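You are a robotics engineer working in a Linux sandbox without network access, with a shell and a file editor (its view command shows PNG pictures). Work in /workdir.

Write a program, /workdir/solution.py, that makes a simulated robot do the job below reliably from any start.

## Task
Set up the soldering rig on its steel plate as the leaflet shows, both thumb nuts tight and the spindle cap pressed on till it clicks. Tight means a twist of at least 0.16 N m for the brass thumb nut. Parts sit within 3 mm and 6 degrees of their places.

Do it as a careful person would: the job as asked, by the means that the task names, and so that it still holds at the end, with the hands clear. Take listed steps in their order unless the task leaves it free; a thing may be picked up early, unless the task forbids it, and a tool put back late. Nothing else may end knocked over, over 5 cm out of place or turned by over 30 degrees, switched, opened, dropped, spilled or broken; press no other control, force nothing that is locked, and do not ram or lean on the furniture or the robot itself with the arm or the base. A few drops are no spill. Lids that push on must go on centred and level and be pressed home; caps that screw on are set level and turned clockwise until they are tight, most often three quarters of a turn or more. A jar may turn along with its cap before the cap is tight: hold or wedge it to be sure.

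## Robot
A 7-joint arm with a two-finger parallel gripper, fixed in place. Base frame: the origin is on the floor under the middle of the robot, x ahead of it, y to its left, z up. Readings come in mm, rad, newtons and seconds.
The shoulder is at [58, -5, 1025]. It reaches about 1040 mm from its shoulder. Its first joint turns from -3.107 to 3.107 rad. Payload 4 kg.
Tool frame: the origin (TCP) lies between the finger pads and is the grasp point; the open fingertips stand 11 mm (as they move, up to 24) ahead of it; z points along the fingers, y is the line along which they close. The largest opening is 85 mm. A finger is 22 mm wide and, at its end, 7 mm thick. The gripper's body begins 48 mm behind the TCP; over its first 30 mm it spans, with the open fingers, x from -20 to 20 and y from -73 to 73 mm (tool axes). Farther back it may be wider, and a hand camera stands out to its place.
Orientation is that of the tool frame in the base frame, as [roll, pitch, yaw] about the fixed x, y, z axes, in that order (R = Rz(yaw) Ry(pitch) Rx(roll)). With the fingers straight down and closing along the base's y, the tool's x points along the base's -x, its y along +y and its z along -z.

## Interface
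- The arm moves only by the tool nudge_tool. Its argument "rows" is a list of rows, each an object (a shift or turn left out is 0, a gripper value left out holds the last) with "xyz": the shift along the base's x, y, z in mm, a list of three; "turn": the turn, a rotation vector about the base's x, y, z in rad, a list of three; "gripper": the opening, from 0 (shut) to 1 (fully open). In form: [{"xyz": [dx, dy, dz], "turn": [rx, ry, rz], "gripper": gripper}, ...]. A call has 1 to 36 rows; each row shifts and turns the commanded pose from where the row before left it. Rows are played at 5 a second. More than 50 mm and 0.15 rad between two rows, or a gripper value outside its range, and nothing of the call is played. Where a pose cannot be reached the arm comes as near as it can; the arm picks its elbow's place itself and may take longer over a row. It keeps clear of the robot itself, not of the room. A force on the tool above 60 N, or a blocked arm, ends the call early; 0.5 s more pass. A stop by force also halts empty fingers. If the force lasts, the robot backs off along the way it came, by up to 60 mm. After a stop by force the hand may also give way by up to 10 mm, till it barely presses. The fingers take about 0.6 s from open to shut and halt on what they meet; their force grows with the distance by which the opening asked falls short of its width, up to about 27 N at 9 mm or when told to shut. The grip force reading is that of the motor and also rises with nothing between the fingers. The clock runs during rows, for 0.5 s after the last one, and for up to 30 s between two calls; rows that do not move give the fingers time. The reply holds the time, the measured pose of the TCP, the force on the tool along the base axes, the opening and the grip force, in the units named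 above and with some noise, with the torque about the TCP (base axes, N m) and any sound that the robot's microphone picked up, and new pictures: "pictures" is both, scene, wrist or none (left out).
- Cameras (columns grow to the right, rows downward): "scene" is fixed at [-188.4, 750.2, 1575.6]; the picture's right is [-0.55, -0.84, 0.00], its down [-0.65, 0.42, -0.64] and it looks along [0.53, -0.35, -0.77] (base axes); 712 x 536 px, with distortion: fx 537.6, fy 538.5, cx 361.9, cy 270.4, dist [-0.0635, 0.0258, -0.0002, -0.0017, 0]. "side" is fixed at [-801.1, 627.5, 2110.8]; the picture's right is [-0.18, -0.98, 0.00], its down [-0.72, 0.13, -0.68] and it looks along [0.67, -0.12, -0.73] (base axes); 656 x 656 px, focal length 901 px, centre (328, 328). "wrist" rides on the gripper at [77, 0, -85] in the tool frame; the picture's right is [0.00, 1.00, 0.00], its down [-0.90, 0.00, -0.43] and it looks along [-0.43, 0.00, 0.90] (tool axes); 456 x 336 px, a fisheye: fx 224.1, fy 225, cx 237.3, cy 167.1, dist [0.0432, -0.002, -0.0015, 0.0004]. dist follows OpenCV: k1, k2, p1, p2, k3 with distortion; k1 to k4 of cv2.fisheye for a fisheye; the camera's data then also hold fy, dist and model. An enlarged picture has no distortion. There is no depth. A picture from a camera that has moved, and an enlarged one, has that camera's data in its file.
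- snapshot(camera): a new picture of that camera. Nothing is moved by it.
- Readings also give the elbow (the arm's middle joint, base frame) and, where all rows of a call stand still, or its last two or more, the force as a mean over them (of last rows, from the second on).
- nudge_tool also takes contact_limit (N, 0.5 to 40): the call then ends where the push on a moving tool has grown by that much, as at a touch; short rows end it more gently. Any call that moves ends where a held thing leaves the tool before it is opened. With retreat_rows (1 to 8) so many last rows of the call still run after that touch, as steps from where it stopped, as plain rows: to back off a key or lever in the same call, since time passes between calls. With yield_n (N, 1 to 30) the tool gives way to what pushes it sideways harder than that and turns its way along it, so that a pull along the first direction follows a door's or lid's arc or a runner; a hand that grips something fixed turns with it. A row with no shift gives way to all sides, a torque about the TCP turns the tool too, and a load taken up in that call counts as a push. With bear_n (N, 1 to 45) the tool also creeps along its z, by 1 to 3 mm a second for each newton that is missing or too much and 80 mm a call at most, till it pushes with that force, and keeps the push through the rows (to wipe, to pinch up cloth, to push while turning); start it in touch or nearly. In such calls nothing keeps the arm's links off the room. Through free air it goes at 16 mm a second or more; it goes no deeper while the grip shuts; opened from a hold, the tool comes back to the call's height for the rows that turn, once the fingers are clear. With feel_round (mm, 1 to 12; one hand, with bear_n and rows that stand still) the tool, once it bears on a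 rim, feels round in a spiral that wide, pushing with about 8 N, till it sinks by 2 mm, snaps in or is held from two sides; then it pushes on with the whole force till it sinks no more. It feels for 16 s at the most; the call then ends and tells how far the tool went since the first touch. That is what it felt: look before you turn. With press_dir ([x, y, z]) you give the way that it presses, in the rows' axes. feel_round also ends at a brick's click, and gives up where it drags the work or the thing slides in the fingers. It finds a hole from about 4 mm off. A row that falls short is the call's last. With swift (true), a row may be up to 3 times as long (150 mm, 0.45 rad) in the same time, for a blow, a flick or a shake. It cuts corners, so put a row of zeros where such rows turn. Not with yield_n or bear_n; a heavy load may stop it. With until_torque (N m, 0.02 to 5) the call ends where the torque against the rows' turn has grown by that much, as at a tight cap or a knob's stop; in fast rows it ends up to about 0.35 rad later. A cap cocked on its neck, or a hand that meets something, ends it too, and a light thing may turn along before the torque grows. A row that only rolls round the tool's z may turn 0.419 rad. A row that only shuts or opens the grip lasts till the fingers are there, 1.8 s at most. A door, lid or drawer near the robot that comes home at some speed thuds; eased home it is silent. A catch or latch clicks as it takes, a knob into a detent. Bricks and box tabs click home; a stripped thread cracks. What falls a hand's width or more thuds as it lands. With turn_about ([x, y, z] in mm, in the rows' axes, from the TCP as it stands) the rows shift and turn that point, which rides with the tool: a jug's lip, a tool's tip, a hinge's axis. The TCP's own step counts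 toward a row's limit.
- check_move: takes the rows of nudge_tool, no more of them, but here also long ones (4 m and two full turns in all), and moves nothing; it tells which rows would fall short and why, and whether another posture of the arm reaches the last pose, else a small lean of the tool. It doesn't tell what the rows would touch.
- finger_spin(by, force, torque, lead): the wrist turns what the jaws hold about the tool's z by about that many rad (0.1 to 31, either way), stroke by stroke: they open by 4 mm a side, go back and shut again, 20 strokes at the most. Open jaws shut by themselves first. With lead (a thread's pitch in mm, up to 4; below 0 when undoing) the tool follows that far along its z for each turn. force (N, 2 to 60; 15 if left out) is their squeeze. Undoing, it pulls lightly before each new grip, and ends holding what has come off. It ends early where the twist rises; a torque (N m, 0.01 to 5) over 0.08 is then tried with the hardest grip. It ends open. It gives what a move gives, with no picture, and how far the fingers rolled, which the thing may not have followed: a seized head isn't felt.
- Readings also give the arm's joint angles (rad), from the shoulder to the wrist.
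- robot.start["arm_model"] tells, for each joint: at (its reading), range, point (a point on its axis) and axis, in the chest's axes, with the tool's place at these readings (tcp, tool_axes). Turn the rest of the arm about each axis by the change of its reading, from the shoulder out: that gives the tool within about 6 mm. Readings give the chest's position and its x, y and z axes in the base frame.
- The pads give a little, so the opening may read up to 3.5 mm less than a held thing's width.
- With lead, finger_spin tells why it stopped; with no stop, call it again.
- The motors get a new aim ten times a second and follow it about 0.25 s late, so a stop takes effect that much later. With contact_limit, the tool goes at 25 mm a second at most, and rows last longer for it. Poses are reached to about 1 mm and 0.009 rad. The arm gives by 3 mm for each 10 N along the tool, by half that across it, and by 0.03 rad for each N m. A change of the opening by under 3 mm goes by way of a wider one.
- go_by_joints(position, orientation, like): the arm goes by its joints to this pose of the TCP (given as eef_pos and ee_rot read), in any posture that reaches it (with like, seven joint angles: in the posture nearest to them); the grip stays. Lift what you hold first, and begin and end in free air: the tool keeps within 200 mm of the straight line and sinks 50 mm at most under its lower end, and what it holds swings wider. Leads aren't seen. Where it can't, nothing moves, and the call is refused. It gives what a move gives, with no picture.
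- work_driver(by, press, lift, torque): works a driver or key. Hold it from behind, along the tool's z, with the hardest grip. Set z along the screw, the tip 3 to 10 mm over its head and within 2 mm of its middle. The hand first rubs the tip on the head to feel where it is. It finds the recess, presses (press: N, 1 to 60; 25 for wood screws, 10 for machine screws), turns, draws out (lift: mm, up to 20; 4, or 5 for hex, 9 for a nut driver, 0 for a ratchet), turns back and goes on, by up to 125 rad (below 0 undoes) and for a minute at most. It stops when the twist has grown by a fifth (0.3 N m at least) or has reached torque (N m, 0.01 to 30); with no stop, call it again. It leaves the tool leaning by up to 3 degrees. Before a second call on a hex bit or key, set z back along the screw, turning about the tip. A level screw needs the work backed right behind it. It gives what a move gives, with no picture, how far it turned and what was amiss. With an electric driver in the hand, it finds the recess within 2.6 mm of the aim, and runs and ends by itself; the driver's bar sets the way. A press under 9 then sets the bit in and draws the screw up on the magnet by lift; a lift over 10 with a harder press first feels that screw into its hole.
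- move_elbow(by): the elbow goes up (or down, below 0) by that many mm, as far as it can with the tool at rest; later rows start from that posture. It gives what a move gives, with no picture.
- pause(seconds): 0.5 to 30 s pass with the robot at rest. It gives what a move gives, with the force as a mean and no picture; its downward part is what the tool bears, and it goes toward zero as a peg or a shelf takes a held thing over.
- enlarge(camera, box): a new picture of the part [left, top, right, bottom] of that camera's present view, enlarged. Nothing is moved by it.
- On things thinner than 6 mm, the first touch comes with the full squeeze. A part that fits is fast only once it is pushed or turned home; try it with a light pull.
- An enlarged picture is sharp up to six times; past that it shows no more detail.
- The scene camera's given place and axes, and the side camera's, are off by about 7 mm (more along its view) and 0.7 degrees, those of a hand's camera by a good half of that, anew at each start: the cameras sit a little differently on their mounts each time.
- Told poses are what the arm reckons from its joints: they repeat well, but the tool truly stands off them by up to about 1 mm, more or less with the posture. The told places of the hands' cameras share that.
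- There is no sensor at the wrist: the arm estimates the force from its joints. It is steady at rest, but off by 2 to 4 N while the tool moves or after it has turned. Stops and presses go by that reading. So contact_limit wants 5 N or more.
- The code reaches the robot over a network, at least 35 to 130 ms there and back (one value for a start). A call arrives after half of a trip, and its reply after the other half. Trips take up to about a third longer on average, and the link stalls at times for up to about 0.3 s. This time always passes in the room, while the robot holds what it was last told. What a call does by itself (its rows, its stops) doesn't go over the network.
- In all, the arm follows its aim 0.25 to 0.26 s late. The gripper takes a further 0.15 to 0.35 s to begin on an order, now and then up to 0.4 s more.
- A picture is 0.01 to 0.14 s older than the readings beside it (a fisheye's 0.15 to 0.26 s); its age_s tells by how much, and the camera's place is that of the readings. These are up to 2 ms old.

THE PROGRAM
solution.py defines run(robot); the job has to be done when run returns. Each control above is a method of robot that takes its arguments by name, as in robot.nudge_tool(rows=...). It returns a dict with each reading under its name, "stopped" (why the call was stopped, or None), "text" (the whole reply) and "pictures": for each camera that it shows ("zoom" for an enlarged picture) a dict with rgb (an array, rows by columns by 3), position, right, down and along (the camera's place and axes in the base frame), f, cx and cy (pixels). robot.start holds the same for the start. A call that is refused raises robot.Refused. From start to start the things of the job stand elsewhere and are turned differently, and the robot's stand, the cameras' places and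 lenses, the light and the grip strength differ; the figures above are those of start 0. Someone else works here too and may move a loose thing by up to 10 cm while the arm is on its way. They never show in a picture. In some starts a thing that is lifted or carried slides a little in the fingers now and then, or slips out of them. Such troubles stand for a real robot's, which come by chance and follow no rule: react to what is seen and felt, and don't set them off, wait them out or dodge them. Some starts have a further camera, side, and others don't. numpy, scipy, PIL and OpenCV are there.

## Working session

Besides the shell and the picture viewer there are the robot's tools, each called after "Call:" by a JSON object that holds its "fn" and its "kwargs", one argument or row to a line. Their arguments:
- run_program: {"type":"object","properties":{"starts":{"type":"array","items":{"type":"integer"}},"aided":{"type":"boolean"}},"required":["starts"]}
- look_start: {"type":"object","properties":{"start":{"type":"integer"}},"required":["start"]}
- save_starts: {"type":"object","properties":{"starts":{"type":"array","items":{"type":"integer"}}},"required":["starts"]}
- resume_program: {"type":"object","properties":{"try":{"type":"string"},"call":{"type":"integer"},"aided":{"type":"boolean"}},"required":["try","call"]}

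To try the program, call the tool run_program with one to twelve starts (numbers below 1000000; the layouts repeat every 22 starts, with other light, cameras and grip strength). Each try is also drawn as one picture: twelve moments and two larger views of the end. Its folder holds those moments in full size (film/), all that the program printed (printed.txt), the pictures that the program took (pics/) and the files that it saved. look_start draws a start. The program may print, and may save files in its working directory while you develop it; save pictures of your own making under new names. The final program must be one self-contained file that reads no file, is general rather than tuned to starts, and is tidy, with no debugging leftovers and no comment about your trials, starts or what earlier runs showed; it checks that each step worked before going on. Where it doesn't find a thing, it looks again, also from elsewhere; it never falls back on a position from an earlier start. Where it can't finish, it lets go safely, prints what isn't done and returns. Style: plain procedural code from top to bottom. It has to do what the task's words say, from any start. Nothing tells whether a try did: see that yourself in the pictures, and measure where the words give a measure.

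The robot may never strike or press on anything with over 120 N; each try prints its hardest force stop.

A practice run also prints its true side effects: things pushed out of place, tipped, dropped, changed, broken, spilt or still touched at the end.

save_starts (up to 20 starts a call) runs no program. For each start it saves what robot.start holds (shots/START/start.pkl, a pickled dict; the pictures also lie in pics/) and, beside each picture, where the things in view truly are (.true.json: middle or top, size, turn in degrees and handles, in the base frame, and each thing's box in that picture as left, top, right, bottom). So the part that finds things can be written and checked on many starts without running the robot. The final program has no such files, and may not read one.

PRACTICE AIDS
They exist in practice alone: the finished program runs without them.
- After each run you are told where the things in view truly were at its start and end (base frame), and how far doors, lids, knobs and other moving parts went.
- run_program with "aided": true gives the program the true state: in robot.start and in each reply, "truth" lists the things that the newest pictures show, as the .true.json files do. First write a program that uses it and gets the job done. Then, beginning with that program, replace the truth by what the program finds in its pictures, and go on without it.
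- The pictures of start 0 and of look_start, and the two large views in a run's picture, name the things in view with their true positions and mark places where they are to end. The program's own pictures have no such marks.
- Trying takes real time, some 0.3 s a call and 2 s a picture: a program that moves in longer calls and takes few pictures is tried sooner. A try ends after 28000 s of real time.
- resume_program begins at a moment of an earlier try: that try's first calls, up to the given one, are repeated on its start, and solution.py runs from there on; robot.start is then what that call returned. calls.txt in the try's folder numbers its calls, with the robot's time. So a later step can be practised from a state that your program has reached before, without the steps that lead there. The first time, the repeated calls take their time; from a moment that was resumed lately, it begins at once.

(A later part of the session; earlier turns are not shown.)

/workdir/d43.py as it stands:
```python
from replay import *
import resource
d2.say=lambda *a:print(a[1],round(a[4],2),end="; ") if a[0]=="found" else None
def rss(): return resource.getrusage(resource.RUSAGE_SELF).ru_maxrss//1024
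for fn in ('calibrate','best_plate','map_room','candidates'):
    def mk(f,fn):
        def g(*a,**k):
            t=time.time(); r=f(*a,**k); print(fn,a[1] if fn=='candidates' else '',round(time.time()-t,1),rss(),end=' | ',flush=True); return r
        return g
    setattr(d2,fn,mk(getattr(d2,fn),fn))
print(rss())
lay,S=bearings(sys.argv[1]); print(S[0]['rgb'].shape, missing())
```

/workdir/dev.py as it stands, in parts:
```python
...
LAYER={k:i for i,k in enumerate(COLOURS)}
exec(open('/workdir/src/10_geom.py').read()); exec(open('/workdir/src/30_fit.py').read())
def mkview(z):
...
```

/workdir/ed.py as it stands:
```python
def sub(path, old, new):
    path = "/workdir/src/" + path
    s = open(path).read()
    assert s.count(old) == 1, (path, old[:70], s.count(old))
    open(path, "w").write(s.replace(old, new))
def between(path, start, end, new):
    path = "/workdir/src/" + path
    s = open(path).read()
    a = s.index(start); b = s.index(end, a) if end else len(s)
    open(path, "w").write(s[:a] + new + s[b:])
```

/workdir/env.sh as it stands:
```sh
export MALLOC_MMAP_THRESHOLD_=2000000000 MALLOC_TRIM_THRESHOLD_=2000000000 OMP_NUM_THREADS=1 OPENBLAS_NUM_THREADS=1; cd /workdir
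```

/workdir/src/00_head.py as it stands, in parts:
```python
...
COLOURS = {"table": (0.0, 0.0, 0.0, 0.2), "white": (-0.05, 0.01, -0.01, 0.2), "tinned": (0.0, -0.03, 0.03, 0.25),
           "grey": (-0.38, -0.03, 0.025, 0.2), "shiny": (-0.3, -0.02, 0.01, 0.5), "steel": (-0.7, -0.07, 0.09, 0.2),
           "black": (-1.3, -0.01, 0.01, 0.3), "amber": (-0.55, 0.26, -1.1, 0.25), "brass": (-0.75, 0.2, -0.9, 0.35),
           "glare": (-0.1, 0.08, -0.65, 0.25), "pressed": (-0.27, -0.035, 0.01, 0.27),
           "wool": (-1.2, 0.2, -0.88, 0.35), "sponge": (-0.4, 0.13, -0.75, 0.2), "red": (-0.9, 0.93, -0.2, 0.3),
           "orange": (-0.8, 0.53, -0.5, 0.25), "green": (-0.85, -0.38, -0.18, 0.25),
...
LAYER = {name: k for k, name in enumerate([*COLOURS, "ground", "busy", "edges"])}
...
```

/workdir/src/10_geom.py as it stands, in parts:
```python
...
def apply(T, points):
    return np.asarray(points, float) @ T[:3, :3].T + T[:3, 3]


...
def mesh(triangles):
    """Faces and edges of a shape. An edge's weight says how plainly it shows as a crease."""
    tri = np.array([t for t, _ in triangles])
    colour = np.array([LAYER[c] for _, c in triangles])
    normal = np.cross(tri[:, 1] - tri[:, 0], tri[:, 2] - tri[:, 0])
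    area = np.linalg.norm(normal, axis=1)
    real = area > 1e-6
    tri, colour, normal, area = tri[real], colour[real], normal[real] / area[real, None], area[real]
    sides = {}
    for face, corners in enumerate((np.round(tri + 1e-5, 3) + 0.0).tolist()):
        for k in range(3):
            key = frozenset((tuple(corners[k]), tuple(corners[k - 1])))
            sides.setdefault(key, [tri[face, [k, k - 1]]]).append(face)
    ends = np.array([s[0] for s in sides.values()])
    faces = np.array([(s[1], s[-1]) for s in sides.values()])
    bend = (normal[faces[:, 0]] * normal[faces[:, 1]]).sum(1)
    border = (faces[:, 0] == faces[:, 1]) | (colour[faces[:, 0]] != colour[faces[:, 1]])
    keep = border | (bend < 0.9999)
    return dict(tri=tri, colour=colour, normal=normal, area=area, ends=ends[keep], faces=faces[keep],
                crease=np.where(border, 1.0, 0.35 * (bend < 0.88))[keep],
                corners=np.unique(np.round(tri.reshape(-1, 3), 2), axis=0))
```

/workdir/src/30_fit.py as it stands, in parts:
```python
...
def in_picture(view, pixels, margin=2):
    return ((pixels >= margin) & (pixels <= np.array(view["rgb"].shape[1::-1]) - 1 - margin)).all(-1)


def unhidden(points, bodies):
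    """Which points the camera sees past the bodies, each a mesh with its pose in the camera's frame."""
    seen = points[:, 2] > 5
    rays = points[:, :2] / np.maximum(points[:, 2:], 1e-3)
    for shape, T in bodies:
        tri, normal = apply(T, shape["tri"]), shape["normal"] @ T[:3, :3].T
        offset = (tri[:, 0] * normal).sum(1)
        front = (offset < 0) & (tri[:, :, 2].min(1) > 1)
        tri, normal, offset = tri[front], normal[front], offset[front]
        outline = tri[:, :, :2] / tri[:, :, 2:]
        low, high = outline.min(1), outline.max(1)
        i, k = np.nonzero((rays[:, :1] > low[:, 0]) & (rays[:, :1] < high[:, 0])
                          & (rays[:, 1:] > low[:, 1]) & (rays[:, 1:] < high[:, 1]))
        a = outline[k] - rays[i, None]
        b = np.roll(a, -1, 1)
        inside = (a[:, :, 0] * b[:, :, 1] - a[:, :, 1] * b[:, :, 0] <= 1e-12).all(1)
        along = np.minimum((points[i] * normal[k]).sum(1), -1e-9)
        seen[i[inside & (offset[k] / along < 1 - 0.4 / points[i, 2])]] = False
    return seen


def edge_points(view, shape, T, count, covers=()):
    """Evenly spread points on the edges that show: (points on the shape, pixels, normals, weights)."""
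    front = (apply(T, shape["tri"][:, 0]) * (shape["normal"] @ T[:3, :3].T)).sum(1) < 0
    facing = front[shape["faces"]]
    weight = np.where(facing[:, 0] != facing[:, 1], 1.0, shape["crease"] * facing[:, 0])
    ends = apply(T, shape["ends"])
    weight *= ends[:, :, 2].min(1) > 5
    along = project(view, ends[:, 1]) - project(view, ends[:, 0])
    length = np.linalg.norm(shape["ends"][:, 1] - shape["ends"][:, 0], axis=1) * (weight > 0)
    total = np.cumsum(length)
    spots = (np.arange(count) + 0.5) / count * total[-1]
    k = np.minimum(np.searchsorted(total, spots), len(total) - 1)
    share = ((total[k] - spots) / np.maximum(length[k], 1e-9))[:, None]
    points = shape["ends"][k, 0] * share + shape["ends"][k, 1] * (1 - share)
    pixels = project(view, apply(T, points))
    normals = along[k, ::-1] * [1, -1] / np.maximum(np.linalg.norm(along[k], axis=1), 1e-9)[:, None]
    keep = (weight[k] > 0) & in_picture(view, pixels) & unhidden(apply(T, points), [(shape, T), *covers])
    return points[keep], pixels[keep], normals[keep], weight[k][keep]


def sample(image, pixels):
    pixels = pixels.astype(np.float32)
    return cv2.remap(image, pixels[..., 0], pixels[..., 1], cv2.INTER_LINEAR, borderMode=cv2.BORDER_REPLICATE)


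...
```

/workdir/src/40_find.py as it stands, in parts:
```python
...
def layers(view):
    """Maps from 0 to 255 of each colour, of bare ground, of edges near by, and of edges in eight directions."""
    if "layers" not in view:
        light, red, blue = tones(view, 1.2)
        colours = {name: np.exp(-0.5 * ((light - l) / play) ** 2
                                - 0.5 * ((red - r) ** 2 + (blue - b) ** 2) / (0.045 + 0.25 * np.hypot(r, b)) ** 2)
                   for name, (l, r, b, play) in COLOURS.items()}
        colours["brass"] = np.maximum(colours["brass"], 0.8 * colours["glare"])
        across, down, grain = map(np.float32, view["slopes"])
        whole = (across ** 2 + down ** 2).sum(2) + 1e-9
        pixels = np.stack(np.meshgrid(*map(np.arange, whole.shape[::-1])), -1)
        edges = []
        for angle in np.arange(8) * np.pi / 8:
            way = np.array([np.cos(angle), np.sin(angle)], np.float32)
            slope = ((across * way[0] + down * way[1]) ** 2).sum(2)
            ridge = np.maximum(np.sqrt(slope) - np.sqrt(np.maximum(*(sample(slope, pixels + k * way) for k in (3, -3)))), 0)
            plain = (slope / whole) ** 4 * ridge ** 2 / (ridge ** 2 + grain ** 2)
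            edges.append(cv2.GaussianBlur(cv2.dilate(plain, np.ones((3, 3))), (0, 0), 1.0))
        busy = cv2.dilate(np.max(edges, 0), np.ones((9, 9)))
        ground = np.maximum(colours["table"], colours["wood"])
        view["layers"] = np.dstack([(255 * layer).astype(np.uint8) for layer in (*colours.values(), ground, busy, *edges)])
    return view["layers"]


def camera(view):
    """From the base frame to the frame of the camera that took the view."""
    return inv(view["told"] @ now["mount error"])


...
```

```bash
. /workdir/env.sh; cat > /tmp/e.py <<'EOF'
from ed import *
sub('10_geom.py','''    return np.asarray(points, float) @ T[:3, :3].T + T[:3, 3]
''','''    return (np.reshape(points, (-1, 3)) @ T[:3, :3].T + T[:3, 3]).reshape(np.shape(points))
''')
sub('10_geom.py','''normal=normal, area=area, ends''','''normal=normal, offset=(tri[:, 0] * normal).sum(1), area=area,
                ends''')
between('30_fit.py','def unhidden(','def edge_points(','''def facing(shape, T):
    """Which faces of a shape are turned to the camera."""
    return shape["offset"] + shape["normal"] @ (T[:3, 3] @ T[:3, :3]) < 0


def unhidden(points, bodies):
    """Which points the camera sees past the bodies, each a mesh with its pose in the camera's frame."""
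    seen = points[:, 2] > 5
    u, v = points[:, :2].T / np.maximum(points[:, 2], 1e-3)
    for shape, T in bodies:
        front = facing(shape, T)
        tri, normal = apply(T, shape["tri"][front]), shape["normal"][front] @ T[:3, :3].T
        x, y, z = tri.T.copy()
        x, y = x / np.maximum(z, 1), y / np.maximum(z, 1)
        i, k = np.nonzero((u[:, None] > x.min(0)) & (u[:, None] < x.max(0)) & (z.min(0) > 1)
                          & (v[:, None] > y.min(0)) & (v[:, None] < y.max(0)))
        x, y = x[:, k] - u[i], y[:, k] - v[i]
        inside = (x * y[[1, 2, 0]] - y * x[[1, 2, 0]] <= 1e-12).all(0)
        i, k = i[inside], k[inside]
        share = (tri[k, 0] * normal[k]).sum(1) / np.minimum((points[i] * normal[k]).sum(1), -1e-9)
        seen[i[share < 1 - 0.4 / points[i, 2]]] = False
    return seen


''')
sub('30_fit.py','''    front = (apply(T, shape["tri"][:, 0]) * (shape["normal"] @ T[:3, :3].T)).sum(1) < 0
    facing = front[shape["faces"]]
    weight = np.where(facing[:, 0] != facing[:, 1], 1.0, shape["crease"] * facing[:, 0])
    ends = apply(T, shape["ends"])
    weight *= ends[:, :, 2].min(1) > 5
''','''    one, other = facing(shape, T)[shape["faces"].T]
    ends = apply(T, shape["ends"])
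    weight = np.where(one != other, 1.0, shape["crease"] * one) * (ends[:, 0, 2] > 5) * (ends[:, 1, 2] > 5)
''')
sub('30_fit.py','''    return ((pixels >= margin) & (pixels <= np.array(view["rgb"].shape[1::-1]) - 1 - margin)).all(-1)
''','''    (height, width), u, v = view["rgb"].shape[:2], pixels[..., 0], pixels[..., 1]
    return (u >= margin) & (v >= margin) & (u <= width - 1 - margin) & (v <= height - 1 - margin)
''')
between('40_find.py','''        colours = {name: np.exp''','''    return view["layers"]''','''        maps = view["layers"] = np.zeros((*light.shape, LAYER["edges"] + 8), np.uint8)
        for name, (l, r, b, play) in COLOURS.items():
            off = ((light - l) / play) ** 2 + ((red - r) ** 2 + (blue - b) ** 2) / (0.045 + 0.25 * np.hypot(r, b)) ** 2
            maps[..., LAYER[name]] = 255 * np.exp(-0.5 * off)
        maps[..., LAYER["brass"]] = np.maximum(maps[..., LAYER["brass"]], 0.8 * maps[..., LAYER["glare"]])
        maps[..., LAYER["ground"]] = np.maximum(maps[..., LAYER["table"]], maps[..., LAYER["wood"]])
        across, down, grain = map(np.float32, view["slopes"])
        whole = (across ** 2 + down ** 2).sum(2) + 1e-9
        pixels = np.stack(np.meshgrid(*map(np.arange, whole.shape[::-1])), -1)
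        for k in range(8):
            way = np.float32([np.cos(k * np.pi / 8), np.sin(k * np.pi / 8)])
            slope = ((across * way[0] + down * way[1]) ** 2).sum(2)
            flanks = np.maximum(sample(slope, pixels + 3 * way), sample(slope, pixels - 3 * way))
            ridge = np.maximum(np.sqrt(slope) - np.sqrt(flanks), 0)
            plain = (slope / whole) ** 4 * ridge ** 2 / (ridge ** 2 + grain ** 2)
            maps[..., LAYER["edges"] + k] = 255 * cv2.GaussianBlur(cv2.dilate(plain, np.ones((3, 3))), (0, 0), 1.0)
        maps[..., LAYER["busy"]] = cv2.dilate(maps[..., LAYER["edges"]:].max(2), np.ones((9, 9)))
''')
EOF
PYTHONPATH=/workdir python /tmp/e.py; unset MALLOC_MMAP_THRESHOLD_ MALLOC_TRIM_THRESHOLD_; python -m cProfile -o /tmp/p.out d43.py 026_start56; python -c "
import pstats; pstats.Stats('/tmp/p.out').sort_stats('tottime').print_stats(6)" | tail -9 | cut -c1-130; ./build.sh x_drop.py
```

```text
89
calibrate  0.4 169 | candidates plate 19.9 272 | best_plate  19.9 272 | calibrate  1.3 272 | map_room  1.9 303 | candidates spacer 1.9 303 | candidates carrier 2.6 303 | candidates board 3.6 303 | candidates clamp 2.9 303 | candidates nut 2.0 303 | candidates cradle 6.0 303 | candidates dish 3.9 303 | candidates jar 2.7 303 | candidates tin 1.4 303 | candidates sponge 1.4 303 | candidates spindle 2.6 303 | candidates spool 1.6 303 | candidates cap 1.6 303 | candidates iron 6.9 303 | sponge 0.46; cap 0.45; nut 0.44; spool 0.43; board 0.41; spacer 0.37; clamp 0.32; clamp 0.3; iron 0.22; nut 0.22; dish 0.21; spacer 0.37; cradle 0.21; carrier 0.23; jar 0.27; tin 0.13; map_room  1.9 314 | candidates spindle 20.1 314 | candidates spindle 2.9 314 | spindle 0.1; map_room  2.0 318 | (456, 456, 3) []
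   ncalls  tottime  percall  cumtime  percall filename:lineno(function)
    49957   18.847    0.000   29.877    0.001 /workdir/src/30_fit.py:18(unhidden)
   929863    6.598    0.000    6.598    0.000 {method 'reduce' of 'numpy.ufunc' objects}
    66802    6.356    0.000   22.665    0.000 /workdir/src/40_find.py:55(read_off)
   301739    5.859    0.000    7.505    0.000 /workdir/src/10_geom.py:15(apply)
      616    5.644    0.009   50.457    0.082 /workdir/src/40_find.py:86(rough_scores)
    75226    5.595    0.000    5.595    0.000 {method 'nonzero' of 'numpy.ndarray' objects}


1854 solution.py
```

Call:
{"fn": "run_program", "kwargs": {
  "starts": [58,59,60,56,62,63,49,52,53],
  "aided": true
}}

```text
start 58: the program ran to its end; ended at 1750 s after 915 calls; force stops 0; side effects: none; picture: runs/028_start58/film.png
truly, at the start (base frame, mm): steel base plate middle [410.0, 382.0, 765.0], turned -45.0 degrees; green carrier plate middle [294.0, 270.0, 758.0], turned -50.0 degrees; blue repair board middle [249.0, 539.0, 758.0], turned -45.0 degrees; black spacer middle [283.0, 695.0, 749.0], turned 30.0 degrees; red toe clamp middle [177.0, 523.0, 757.0], turned -45.0 degrees; black spacer middle [311.0, 572.0, 749.0], turned 11.0 degrees; red toe clamp middle [228.0, 472.0, 757.0], turned -45.0 degrees; reel spindle middle [105.0, 629.0, 767.0], turned -92.0 degrees; blue solder spool middle [407.0, 181.0, 754.0], turned 97.0 degrees; square steel dish middle [375.0, 644.0, 746.0], turned -62.0 degrees; yellow tip sponge middle [429.0, 572.0, 749.0], turned 107.0 degrees; brass wool tin middle [513.0, 13.0, 755.0], turned -64.0 degrees; shut flux jar middle [602.0, 297.0, 760.0], turned 150.0 degrees; grey iron cradle middle [760.0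, 240.0, 757.0], turned 80.0 degrees; cordless iron middle [588.0, 123.0, 749.0], turned -165.0 degrees; brass thumb nut middle [65.0, 432.0, 746.0], turned -173.0 degrees
truly, at the end (base frame, mm): steel base plate middle [410.0, 382.0, 765.0], turned -45.0 degrees; green carrier plate middle [349.0, 375.0, 773.0], turned 135.0 degrees; blue repair board middle [414.0, 490.0, 753.0], turned -53.0 degrees; black spacer middle [393.0, 331.0, 760.0], turned 74.0 degrees; red toe clamp middle [177.0, 523.0, 757.0], turned -45.0 degrees; black spacer middle [306.0, 419.0, 760.0], turned -44.0 degrees; red toe clamp middle [228.0, 472.0, 757.0], turned -45.0 degrees; reel spindle middle [440.0, 290.0, 781.0], turned -47.0 degrees; blue solder spool middle [440.0, 291.0, 782.0], turned -153.0 degrees; square steel dish middle [366.0, 457.0, 757.0], turned -45.0 degrees; yellow tip sponge middle [366.0, 458.0, 763.0], turned 45.0 degrees; brass wool tin middle [420.0, 403.0, 766.0], turned -54.0 degrees; shut flux jar middle [469.0, 354.0, 771.0], turned -55.0 degrees; grey iron cradle middle [524.0, 445.0, 754.0], turned -29.0 degrees; cordless iron middle [588.0, 123.0, 749.0], turned -165.0 degrees; brass thumb nut middle [65.0, 432.0, 746.0], turned -173.0 degrees

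start 59: the program ran to its end; ended at 2916 s after 1511 calls; force stops 0; side effects: none; picture: runs/028_start59/film.png
truly, at the start (base frame, mm): steel base plate middle [378.0, 474.0, 765.0], turned 135.0 degrees; green carrier plate middle [259.0, 368.0, 758.0], turned -48.0 degrees; blue repair board middle [213.0, 645.0, 758.0], turned -45.0 degrees; black spacer middle [156.0, 468.0, 749.0], turned -50.0 degrees; red toe clamp middle [142.0, 629.0, 757.0], turned -45.0 degrees; black spacer middle [463.0, 576.0, 749.0], turned 108.0 degrees; red toe clamp middle [193.0, 578.0, 757.0], turned -45.0 degrees; reel spindle middle [344.0, 698.0, 767.0], turned -135.0 degrees; blue solder spool middle [472.0, 299.0, 754.0], turned 22.0 degrees; square steel dish middle [19.0, 615.0, 746.0], turned -66.0 degrees; yellow tip sponge middle [324.0, 833.0, 749.0], turned -76.0 degrees; brass wool tin middle [675.0, 390.0, 755.0], turned 41.0 degrees; shut flux jar middle [572.0, 411.0, 760.0], turned -174.0 degrees; grey iron cradle middle [521.0, 125.0, 757.0], turned -139.0 degrees; cordless iron middle [515.0, 229.0, 749.0], turned 52.0 degrees; brass thumb nut middle [130.0, 438.0, 746.0], turned 136.0 degrees
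truly, at the end (base frame, mm): steel base plate middle [378.0, 474.0, 765.0], turned 135.0 degrees; green carrier plate middle [440.0, 481.0, 773.0], turned -45.0 degrees; blue repair board middle [425.0, 452.0, 774.0], turned 135.0 degrees; black spacer middle [396.0, 526.0, 760.0], turned 148.0 degrees; red toe clamp middle [142.0, 629.0, 757.0], turned -45.0 degrees; black spacer middle [483.0, 438.0, 760.0], turned 10.0 degrees; red toe clamp middle [193.0, 578.0, 757.0], turned -45.0 degrees; reel spindle middle [349.0, 566.0, 781.0], turned 64.0 degrees; blue solder spool middle [469.0, 341.0, 764.0], turned -62.0 degrees; square steel dish middle [422.0, 399.0, 757.0], turned -135.0 degrees; yellow tip sponge middle [423.0, 399.0, 763.0], turned 134.0 degrees; brass wool tin middle [368.0, 453.0, 766.0], turned 26.0 degrees; shut flux jar middle [319.0, 503.0, 771.0], turned 112.0 degrees; grey iron cradle middle [301.0, 451.0, 768.0], turned 135.0 degrees; cordless iron middle [456.0, 379.0, 785.0], turned 120.0 degrees; brass thumb nut middle [130.0, 438.0, 746.0], turned 136.0 degrees

start 60: the program ran to its end; ended at 1259 s after 745 calls; force stops 0; side effects: none; picture: runs/028_start60/film.png
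truly, at the start (base frame, mm): steel base plate middle [594.0, 39.0, 765.0], turned -174.0 degrees; green carrier plate middle [390.0, 35.0, 758.0], turned -90.0 degrees; blue repair board middle [544.0, 316.0, 758.0], turned -90.0 degrees; black spacer middle [663.0, 170.0, 749.0], turned 76.0 degrees; red toe clamp middle [482.0, 355.0, 757.0], turned -90.0 degrees; black spacer middle [726.0, 252.0, 749.0], turned -175.0 degrees; red toe clamp middle [482.0, 283.0, 757.0], turned -90.0 degrees; reel spindle middle [420.0, 461.0, 767.0], turned 167.0 degrees; blue solder spool middle [518.0, 207.0, 754.0], turned 85.0 degrees; square steel dish middle [655.0, 234.0, 746.0], turned -72.0 degrees; yellow tip sponge middle [750.0, 399.0, 749.0], turned -91.0 degrees; brass wool tin middle [653.0, -162.0, 755.0], turned -92.0 degrees; shut flux jar middle [738.0, -131.0, 760.0], turned 40.0 degrees; grey iron cradle middle [544.0, -147.0, 757.0], turned 11.0 degrees; cordless iron middle [399.0, -181.0, 749.0], turned 110.0 degrees; brass thumb nut middle [668.0, 338.0, 746.0], turned 109.0 degrees
truly, at the end (base frame, mm): steel base plate middle [594.0, 39.0, 765.0], turned -174.0 degrees; green carrier plate middle [626.0, 91.0, 773.0], turned 6.0 degrees; blue repair board middle [626.0, 91.0, 777.0], turned -174.0 degrees; black spacer middle [689.0, 97.0, 760.0], turned -44.0 degrees; red toe clamp middle [681.0, 97.0, 779.0], turned 5.0 degrees; black spacer middle [565.0, 84.0, 760.0], turned 117.0 degrees; red toe clamp middle [572.0, 86.0, 779.0], turned -173.0 degrees; reel spindle middle [504.0, 75.0, 781.0], turned -3.0 degrees; blue solder spool middle [504.0, 75.0, 782.0], turned 47.0 degrees; square steel dish middle [680.0, 25.0, 757.0], turned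 95.0 degrees; yellow tip sponge middle [680.0, 26.0, 763.0], turned 6.0 degrees; brass wool tin middle [604.0, 18.0, 766.0], turned -40.0 degrees; shut flux jar middle [535.0, 11.0, 771.0], turned 127.0 degrees; grey iron cradle middle [564.0, -36.0, 768.0], turned 6.0 degrees; cordless iron middle [599.0, -33.0, 786.0], turned -174.0 degrees; brass thumb nut middle [565.0, 84.0, 795.0], turned 65.0 degrees

start 56: the program ran to its end; ended at 1385 s after 760 calls; force stops 0; side effects: none; picture: runs/028_start56/film.png
truly, at the start (base frame, mm): steel base plate middle [316.0, 462.0, 765.0], turned 135.0 degrees; green carrier plate middle [158.0, 343.0, 758.0], turned -47.0 degrees; blue repair board middle [143.0, 574.0, 758.0], turned -45.0 degrees; black spacer middle [-47.0, 473.0, 749.0], turned 27.0 degrees; red toe clamp middle [71.0, 558.0, 757.0], turned -45.0 degrees; black spacer middle [312.0, 638.0, 749.0], turned -85.0 degrees; red toe clamp middle [122.0, 507.0, 757.0], turned -45.0 degrees; reel spindle middle [189.0, 651.0, 767.0], turned 23.0 degrees; blue solder spool middle [335.0, 243.0, 754.0], turned -171.0 degrees; square steel dish middle [178.0, 744.0, 746.0], turned -132.0 degrees; yellow tip sponge middle [107.0, 687.0, 749.0], turned -140.0 degrees; brass wool tin middle [465.0, 246.0, 755.0], turned -63.0 degrees; shut flux jar middle [589.0, 180.0, 760.0], turned -140.0 degrees; grey iron cradle middle [655.0, 372.0, 757.0], turned -75.0 degrees; cordless iron middle [345.0, 120.0, 749.0], turned -37.0 degrees; brass thumb nut middle [-49.0, 548.0, 746.0], turned -79.0 degrees
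truly, at the end (base frame, mm): steel base plate middle [316.0, 462.0, 765.0], turned 135.0 degrees; green carrier plate middle [377.0, 469.0, 773.0], turned -45.0 degrees; blue repair board middle [377.0, 470.0, 777.0], turned 135.0 degrees; black spacer middle [420.0, 426.0, 760.0], turned -112.0 degrees; red toe clamp middle [416.0, 431.0, 779.0], turned -46.0 degrees; black spacer middle [332.0, 513.0, 760.0], turned -1.0 degrees; red toe clamp middle [337.0, 509.0, 779.0], turned 136.0 degrees; reel spindle middle [285.0, 554.0, 781.0], turned -51.0 degrees; blue solder spool middle [285.0, 554.0, 782.0], turned 15.0 degrees; square steel dish middle [361.0, 387.0, 757.0], turned -45.0 degrees; yellow tip sponge middle [361.0, 387.0, 763.0], turned -135.0 degrees; brass wool tin middle [307.0, 441.0, 766.0], turned -85.0 degrees; shut flux jar middle [257.0, 490.0, 771.0], turned 65.0 degrees; grey iron cradle middle [238.0, 438.0, 768.0], turned -45.0 degrees; cordless iron middle [211.0, 465.0, 786.0], turned -45.0 degrees; brass thumb nut middle [333.0, 513.0, 795.0], turned -93.0 degrees

start 62: the program ran to its end; ended at 2088 s after 1128 calls; force stops 0; side effects: none; picture: runs/028_start62/film.png
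truly, at the start (base frame, mm): steel base plate middle [462.0, 330.0, 765.0], turned -49.0 degrees; green carrier plate middle [330.0, 230.0, 758.0], turned -44.0 degrees; blue repair board middle [295.0, 482.0, 758.0], turned -44.0 degrees; black spacer middle [232.0, 594.0, 749.0], turned -31.0 degrees; red toe clamp middle [224.0, 465.0, 757.0], turned -44.0 degrees; black spacer middle [342.0, 525.0, 749.0], turned 108.0 degrees; red toe clamp middle [275.0, 414.0, 757.0], turned -44.0 degrees; reel spindle middle [175.0, 573.0, 767.0], turned 68.0 degrees; blue solder spool middle [705.0, 103.0, 754.0], turned -96.0 degrees; square steel dish middle [357.0, 673.0, 746.0], turned -87.0 degrees; yellow tip sponge middle [425.0, 561.0, 749.0], turned -160.0 degrees; brass wool tin middle [674.0, 326.0, 755.0], turned 136.0 degrees; shut flux jar middle [515.0, 135.0, 760.0], turned -49.0 degrees; grey iron cradle middle [825.0, 326.0, 757.0], turned -125.0 degrees; cordless iron middle [612.0, 208.0, 749.0], turned 66.0 degrees; brass thumb nut middle [83.0, 496.0, 746.0], turned -108.0 degrees
truly, at the end (base frame, mm): steel base plate middle [462.0, 330.0, 765.0], turned -49.0 degrees; green carrier plate middle [401.0, 326.0, 773.0], turned -49.0 degrees; blue repair board middle [324.0, 439.0, 754.0], turned -40.0 degrees; black spacer middle [441.0, 281.0, 760.0], turned 68.0 degrees; red toe clamp middle [224.0, 465.0, 757.0], turned -44.0 degrees; black spacer middle [360.0, 374.0, 760.0], turned -113.0 degrees; red toe clamp middle [275.0, 414.0, 757.0], turned -44.0 degrees; reel spindle middle [485.0, 237.0, 781.0], turned 139.0 degrees; blue solder spool middle [486.0, 237.0, 782.0], turned -99.0 degrees; square steel dish middle [423.0, 408.0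, 757.0], turned 41.0 degrees; yellow tip sponge middle [424.0, 408.0, 763.0], turned 41.0 degrees; brass wool tin middle [473.0, 350.0, 766.0], turned 22.0 degrees; shut flux jar middle [575.0, 196.0, 756.0], turned -179.0 degrees; grey iron cradle middle [541.0, 349.0, 768.0], turned 131.0 degrees; cordless iron middle [516.0, 377.0, 786.0], turned -49.0 degrees; brass thumb nut middle [83.0, 496.0, 746.0], turned -108.0 degrees

start 63: the program ran to its end; ended at 2747 s after 1513 calls; force stops 1, the hardest at 60 N; side effects: none; picture: runs/028_start63/film.png
truly, at the start (base frame, mm): steel base plate middle [293.0, 480.0, 765.0], turned -49.0 degrees; green carrier plate middle [183.0, 368.0, 758.0], turned -50.0 degrees; blue repair board middle [122.0, 630.0, 758.0], turned -41.0 degrees; black spacer middle [21.0, 521.0, 757.0], turned 101.0 degrees; red toe clamp middle [52.0, 609.0, 757.0], turned -41.0 degrees; black spacer middle [320.0, 698.0, 749.0], turned -161.0 degrees; red toe clamp middle [106.0, 562.0, 757.0], turned -41.0 degrees; reel spindle middle [296.0, 804.0, 767.0], turned 43.0 degrees; blue solder spool middle [481.0, 167.0, 754.0], turned -87.0 degrees; square steel dish middle [450.0, 542.0, 746.0], turned 117.0 degrees; yellow tip sponge middle [222.0, 831.0, 749.0], turned -28.0 degrees; brass wool tin middle [694.0, 354.0, 755.0], turned 144.0 degrees; shut flux jar middle [177.0, 691.0, 760.0], turned -87.0 degrees; grey iron cradle middle [672.0, 442.0, 757.0], turned 16.0 degrees; cordless iron middle [526.0, 352.0, 749.0], turned -134.0 degrees; brass thumb nut middle [248.0, 705.0, 746.0], turned -125.0 degrees
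truly, at the end (base frame, mm): steel base plate middle [293.0, 480.0, 765.0], turned -49.0 degrees; green carrier plate middle [231.0, 477.0, 773.0], turned 131.0 degrees; blue repair board middle [232.0, 477.0, 777.0], turned -49.0 degrees; black spacer middle [272.0, 431.0, 760.0], turned 20.0 degrees; red toe clamp middle [246.0, 445.0, 781.0], turned 68.0 degrees; black spacer middle [191.0, 525.0, 760.0], turned -101.0 degrees; red toe clamp middle [195.0, 519.0, 779.0], turned 128.0 degrees; reel spindle middle [316.0, 386.0, 781.0], turned -111.0 degrees; blue solder spool middle [317.0, 386.0, 782.0], turned -50.0 degrees; square steel dish middle [254.0, 558.0, 757.0], turned 131.0 degrees; yellow tip sponge middle [255.0, 558.0, 763.0], turned 41.0 degrees; brass wool tin middle [304.0, 493.0, 770.0], turned 146.0 degrees; shut flux jar middle [350.0, 448.0, 771.0], turned -16.0 degrees; grey iron cradle middle [373.0, 498.0, 768.0], turned -49.0 degrees; cordless iron middle [349.0, 526.0, 786.0], turned -49.0 degrees; brass thumb nut middle [248.0, 705.0, 746.0], turned -125.0 degrees

start 49: the program ran to its end; ended at 1726 s after 959 calls; force stops 0; side effects: none; picture: runs/028_start49/film.png
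truly, at the start (base frame, mm): steel base plate middle [417.0, 462.0, 765.0], turned -44.0 degrees; green carrier plate middle [297.0, 368.0, 758.0], turned -56.0 degrees; blue repair board middle [272.0, 626.0, 758.0], turned -40.0 degrees; black spacer middle [185.0, 709.0, 749.0], turned -89.0 degrees; red toe clamp middle [202.0, 604.0, 757.0], turned -40.0 degrees; black spacer middle [19.0, 665.0, 749.0], turned -94.0 degrees; red toe clamp middle [257.0, 558.0, 757.0], turned -40.0 degrees; reel spindle middle [238.0, 702.0, 767.0], turned 35.0 degrees; blue solder spool middle [634.0, 377.0, 754.0], turned -83.0 degrees; square steel dish middle [90.0, 607.0, 746.0], turned -134.0 degrees; yellow tip sponge middle [319.0, 735.0, 749.0], turned -54.0 degrees; brass wool tin middle [716.0, 271.0, 755.0], turned 175.0 degrees; shut flux jar middle [441.0, 264.0, 760.0], turned 42.0 degrees; grey iron cradle middle [621.0, 171.0, 757.0], turned 0.0 degrees; cordless iron middle [578.0, 234.0, 749.0], turned -130.0 degrees; brass thumb nut middle [231.0, 517.0, 754.0], turned 143.0 degrees
truly, at the end (base frame, mm): steel base plate middle [417.0, 462.0, 765.0], turned -44.0 degrees; green carrier plate middle [356.0, 454.0, 773.0], turned 136.0 degrees; blue repair board middle [356.0, 454.0, 777.0], turned -44.0 degrees; black spacer middle [401.0, 411.0, 760.0], turned -38.0 degrees; red toe clamp middle [317.0, 492.0, 779.0], turned 136.0 degrees; black spacer middle [312.0, 498.0, 760.0], turned -23.0 degrees; red toe clamp middle [263.0, 591.0, 755.0], turned -98.0 degrees; reel spindle middle [212.0, 734.0, 747.0], turned 39.0 degrees; blue solder spool middle [634.0, 377.0, 754.0], turned -83.0 degrees; square steel dish middle [372.0, 536.0, 757.0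], turned 136.0 degrees; yellow tip sponge middle [372.0, 537.0, 763.0], turned -135.0 degrees; brass wool tin middle [427.0, 484.0, 766.0], turned 144.0 degrees; shut flux jar middle [477.0, 435.0, 771.0], turned -123.0 degrees; grey iron cradle middle [494.0, 487.0, 768.0], turned -43.0 degrees; cordless iron middle [468.0, 512.0, 786.0], turned -43.0 degrees; brass thumb nut middle [245.0, 526.0, 754.0], turned 159.0 degrees

start 52: the program ran to its end; ended at 2011 s after 1123 calls; force stops 0; side effects: none; picture: runs/028_start52/film.png
truly, at the start (base frame, mm): steel base plate middle [392.0, 341.0, 765.0], turned -47.0 degrees; green carrier plate middle [261.0, 248.0, 758.0], turned -50.0 degrees; blue repair board middle [196.0, 493.0, 758.0], turned -47.0 degrees; black spacer middle [246.0, 687.0, 749.0], turned -51.0 degrees; red toe clamp middle [124.0, 479.0, 757.0], turned -47.0 degrees; black spacer middle [201.0, 612.0, 749.0], turned 62.0 degrees; red toe clamp middle [174.0, 426.0, 757.0], turned -47.0 degrees; reel spindle middle [242.0, 558.0, 767.0], turned -164.0 degrees; blue solder spool middle [545.0, 382.0, 754.0], turned 120.0 degrees; square steel dish middle [362.0, 553.0, 746.0], turned -50.0 degrees; yellow tip sponge middle [278.0, 629.0, 749.0], turned 122.0 degrees; brass wool tin middle [373.0, 104.0, 755.0], turned 16.0 degrees; shut flux jar middle [561.0, 227.0, 760.0], turned -22.0 degrees; grey iron cradle middle [642.0, 269.0, 757.0], turned -31.0 degrees; cordless iron middle [518.0, 31.0, 749.0], turned 13.0 degrees; brass thumb nut middle [104.0, 558.0, 746.0], turned 173.0 degrees
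truly, at the end (base frame, mm): steel base plate middle [392.0, 341.0, 765.0], turned -47.0 degrees; green carrier plate middle [331.0, 336.0, 773.0], turned 133.0 degrees; blue repair board middle [228.0, 465.0, 749.0], turned -62.0 degrees; black spacer middle [289.0, 381.0, 760.0], turned 137.0 degrees; red toe clamp middle [98.0, 470.0, 757.0], turned -51.0 degrees; black spacer middle [374.0, 291.0, 760.0], turned 29.0 degrees; red toe clamp middle [144.0, 415.0, 757.0], turned -51.0 degrees; reel spindle middle [413.0, 262.0, 758.0], turned -70.0 degrees; blue solder spool middle [545.0, 382.0, 754.0], turned 120.0 degrees; square steel dish middle [351.0, 417.0, 757.0], turned -47.0 degrees; yellow tip sponge middle [351.0, 417.0, 763.0], turned -138.0 degrees; brass wool tin middle [410.0, 327.0, 771.0], turned 28.0 degrees; shut flux jar middle [451.0, 311.0, 771.0], turned -164.0 degrees; grey iron cradle middle [471.0, 363.0, 768.0], turned 133.0 degrees; cordless iron middle [446.0, 389.0, 786.0], turned -47.0 degrees; brass thumb nut middle [104.0, 558.0, 746.0], turned 173.0 degrees

start 53: the program ran to its end; ended at 1315 s after 768 calls; force stops 0; side effects: none; picture: runs/028_start53/film.png
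truly, at the start (base frame, mm): steel base plate middle [438.0, 440.0, 765.0], turned -55.0 degrees; green carrier plate middle [321.0, 331.0, 758.0], turned -47.0 degrees; blue repair board middle [249.0, 610.0, 758.0], turned -45.0 degrees; black spacer middle [217.0, 430.0, 749.0], turned -31.0 degrees; red toe clamp middle [177.0, 593.0, 757.0], turned -45.0 degrees; black spacer middle [100.0, 590.0, 749.0], turned -48.0 degrees; red toe clamp middle [228.0, 542.0, 757.0], turned -45.0 degrees; reel spindle middle [264.0, 311.0, 767.0], turned -125.0 degrees; blue solder spool middle [546.0, 99.0, 754.0], turned -41.0 degrees; square steel dish middle [381.0, 652.0, 746.0], turned 141.0 degrees; yellow tip sponge middle [298.0, 713.0, 749.0], turned -170.0 degrees; brass wool tin middle [643.0, 259.0, 755.0], turned -52.0 degrees; shut flux jar middle [582.0, 204.0, 760.0], turned 100.0 degrees; grey iron cradle middle [681.0, 403.0, 757.0], turned 115.0 degrees; cordless iron middle [544.0, 247.0, 749.0], turned -133.0 degrees; brass thumb nut middle [97.0, 646.0, 746.0], turned -62.0 degrees
truly, at the end (base frame, mm): steel base plate middle [438.0, 440.0, 765.0], turned -55.0 degrees; green carrier plate middle [321.0, 331.0, 758.0], turned -47.0 degrees; blue repair board middle [249.0, 610.0, 758.0], turned -45.0 degrees; black spacer middle [393.0, 373.0, 758.0], turned 45.0 degrees; red toe clamp middle [177.0, 593.0, 757.0], turned -45.0 degrees; black spacer middle [342.0, 495.0, 760.0], turned -33.0 degrees; red toe clamp middle [228.0, 542.0, 757.0], turned -45.0 degrees; reel spindle middle [450.0, 344.0, 781.0], turned 38.0 degrees; blue solder spool middle [450.0, 345.0, 782.0], turned -17.0 degrees; square steel dish middle [409.0, 522.0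, 757.0], turned -145.0 degrees; yellow tip sponge middle [408.0, 522.0, 763.0], turned -145.0 degrees; brass wool tin middle [451.0, 459.0, 766.0], turned 81.0 degrees; shut flux jar middle [491.0, 402.0, 771.0], turned 133.0 degrees; grey iron cradle middle [519.0, 449.0, 768.0], turned 125.0 degrees; cordless iron middle [497.0, 480.0, 786.0], turned -55.0 degrees; brass thumb nut middle [97.0, 646.0, 746.0], turned -62.0 degrees
```

```bash
. /workdir/env.sh; ls; ls runs | tail -30; wc -l src/*.py; cat events.sh; cat x_drop.py; pgrep -af memlog
```

```text
__pycache__
a.txt
b.txt
base.py
bench
bench_collect.py
bench_feat.py
bench_show.py
build.sh
calib.pkl
crop.py
d2.py
d40.py
d41.py
d42.py
d43.py
d44.py
d45.py
d46.py
d47.py
d48.py
dev.py
ed.py
env.sh
events.sh
exp.py
lib.py
m1.py
m2.py
m3.py
memlog.sh
mount8.npy
pics
replay.py
res.sh
runs
shots
slides.py
slides2.py
solution.py
src
src_v1
src_v2
start0
studs.py
t1.py
t2.py
t3.py
t4.py
t5.py
t6.py
truth.py
x_drop.py
x_exp.py
x_survey.py
022_start26
022_start28
022_start33
023_start24
024_start23
024_start24
024_start51
024_start56
025_start24
026_start44
026_start45
026_start51
026_start54
026_start56
026_start57
026_start58
026_start59
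026_start60
026_start61
026_start62
026_start63
028_start49
028_start52
028_start53
028_start56
028_start58
028_start59
028_start60
028_start62
028_start63
   32 src/00_head.py
   34 src/05_debug.py
  104 src/10_geom.py
  116 src/15_parts.py
  103 src/20_arm.py
   28 src/25_look.py
  127 src/30_fit.py
  216 src/40_find.py
  130 src/50_room.py
  249 src/55_plan.py
  224 src/60_survey.py
  224 src/70_handle.py
  221 src/80_job.py
 1808 total
#!/bin/bash
# events.sh RUN... : the unusual lines of tries
for r in "$@"; do echo "== $r"; awk '
/STATE survey/ {on=1}
/found/ && !on && /TRUE/ {split($0,a,"TRUE d=\\["); split(a[2],b," "); if ((b[1]^2+b[2]^2>64) && $3!="nut" && $3!="cap") print "survey: "$0}
!on {next}
/ cost / && !/route/ {part=$2; if ($4+0>6 || $5=="False") print; next}
/FELT|LOST|NO PLAN|NO WAY|gone|found|look round|route cost|Not done|ALL DONE|Traceback|Error|NOT FIXED|SLID|strokes|UNFOLD|refused/ && !/   > / {print part": "$0; next}
/   \+ / && !/force on the tool changed|went since the first|heard: snap|\[.stops so far: [0-9]+, the hardest at [0-9]+ N.\]|torque against/ {print part": "$0}
' runs/$r/printed.txt | cut -c1-${W:-140} | head -${N:-22}; done


# development only: let parts go in mid-carry to exercise the recovery code
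_play, _sits_right = play, sits_right
def play(robot, rows, rest=0, **options):
    held = [t for t in things if "held" in t]
    far = sum(norm(r.get("xyz", [0, 0, 0])[:2]) for r in rows)
    if DEBUG.get("drop") and held and far > 40 and not options:
        DEBUG["drop"] = False
        k = int(DEBUG["rng"].integers(0, max(len(rows) - 1, 1)))
        rows = [dict(r) for r in rows[:min(k + 4, 36)]]; k = min(k, len(rows) - 1)
        rows[k]["gripper"] = float(min((held[0]["width"] + 12) / 85, 1))
        _play(robot, rows, rest=3)
        say("  DROPPED", held[0]["name"], k, now["hand"][:3, 3], corners_of(held[0])[:, 2].min() - TABLE)
        _play(robot, straight(now["hand"], moved(now["hand"], (0, 0, 40))), rest=1)
        _play(robot, [dict(gripper=0)], rest=1)
        return False
    return _play(robot, rows, rest, **options)
def tighten(robot, thing):
    note(robot.finger_spin(by=4, lead=1, torque=0.24, force=15)); return True
def sits_right(robot, thing):
    return thing["name"] == "nut" or _sits_right(robot, thing)
NEEDS = dict(carrier="spacer", board="carrier", clamp="board", nut="clamp", sponge="dish", spool="spindle", cap="spool", iron="cradle")
def run(robot):
    robot = Counting(robot)
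    note(robot.start)
    rng = DEBUG["rng"] = np.random.default_rng(int(abs(robot.start["pictures"]["scene"]["position"]).sum() * 100) + SALT)
    failed = []
    try:
        get_bearings(robot); take_stock(robot); save_state("survey")
        for k, step in enumerate(STEPS):
            if NEEDS.get(step[0]) in failed or step[0] in failed:
                failed.append(step[0]); continue
            DEBUG["drop"] = rng.random() < ODDS.get(step[0], 0.4)
            if not do_step(robot, *step):
                failed.append(step[0]); say("FAILED", step[0])
                if any("held" in t for t in things): stand_clear(robot)
                KIT.remove(step[0]) if step[0] in missing() else None
            save_state(k)
        stand_clear(robot)
    except Exception:
        import traceback; print(traceback.format_exc())
    print("ALL DONE" if not failed else f"Not done {failed}", time.process_time())
    print(" " * 2500)
SALT = 1
ODDS = dict(spacer=0.2, clamp=0.25, nut=0.25, board=0.5, carrier=0.45)
```

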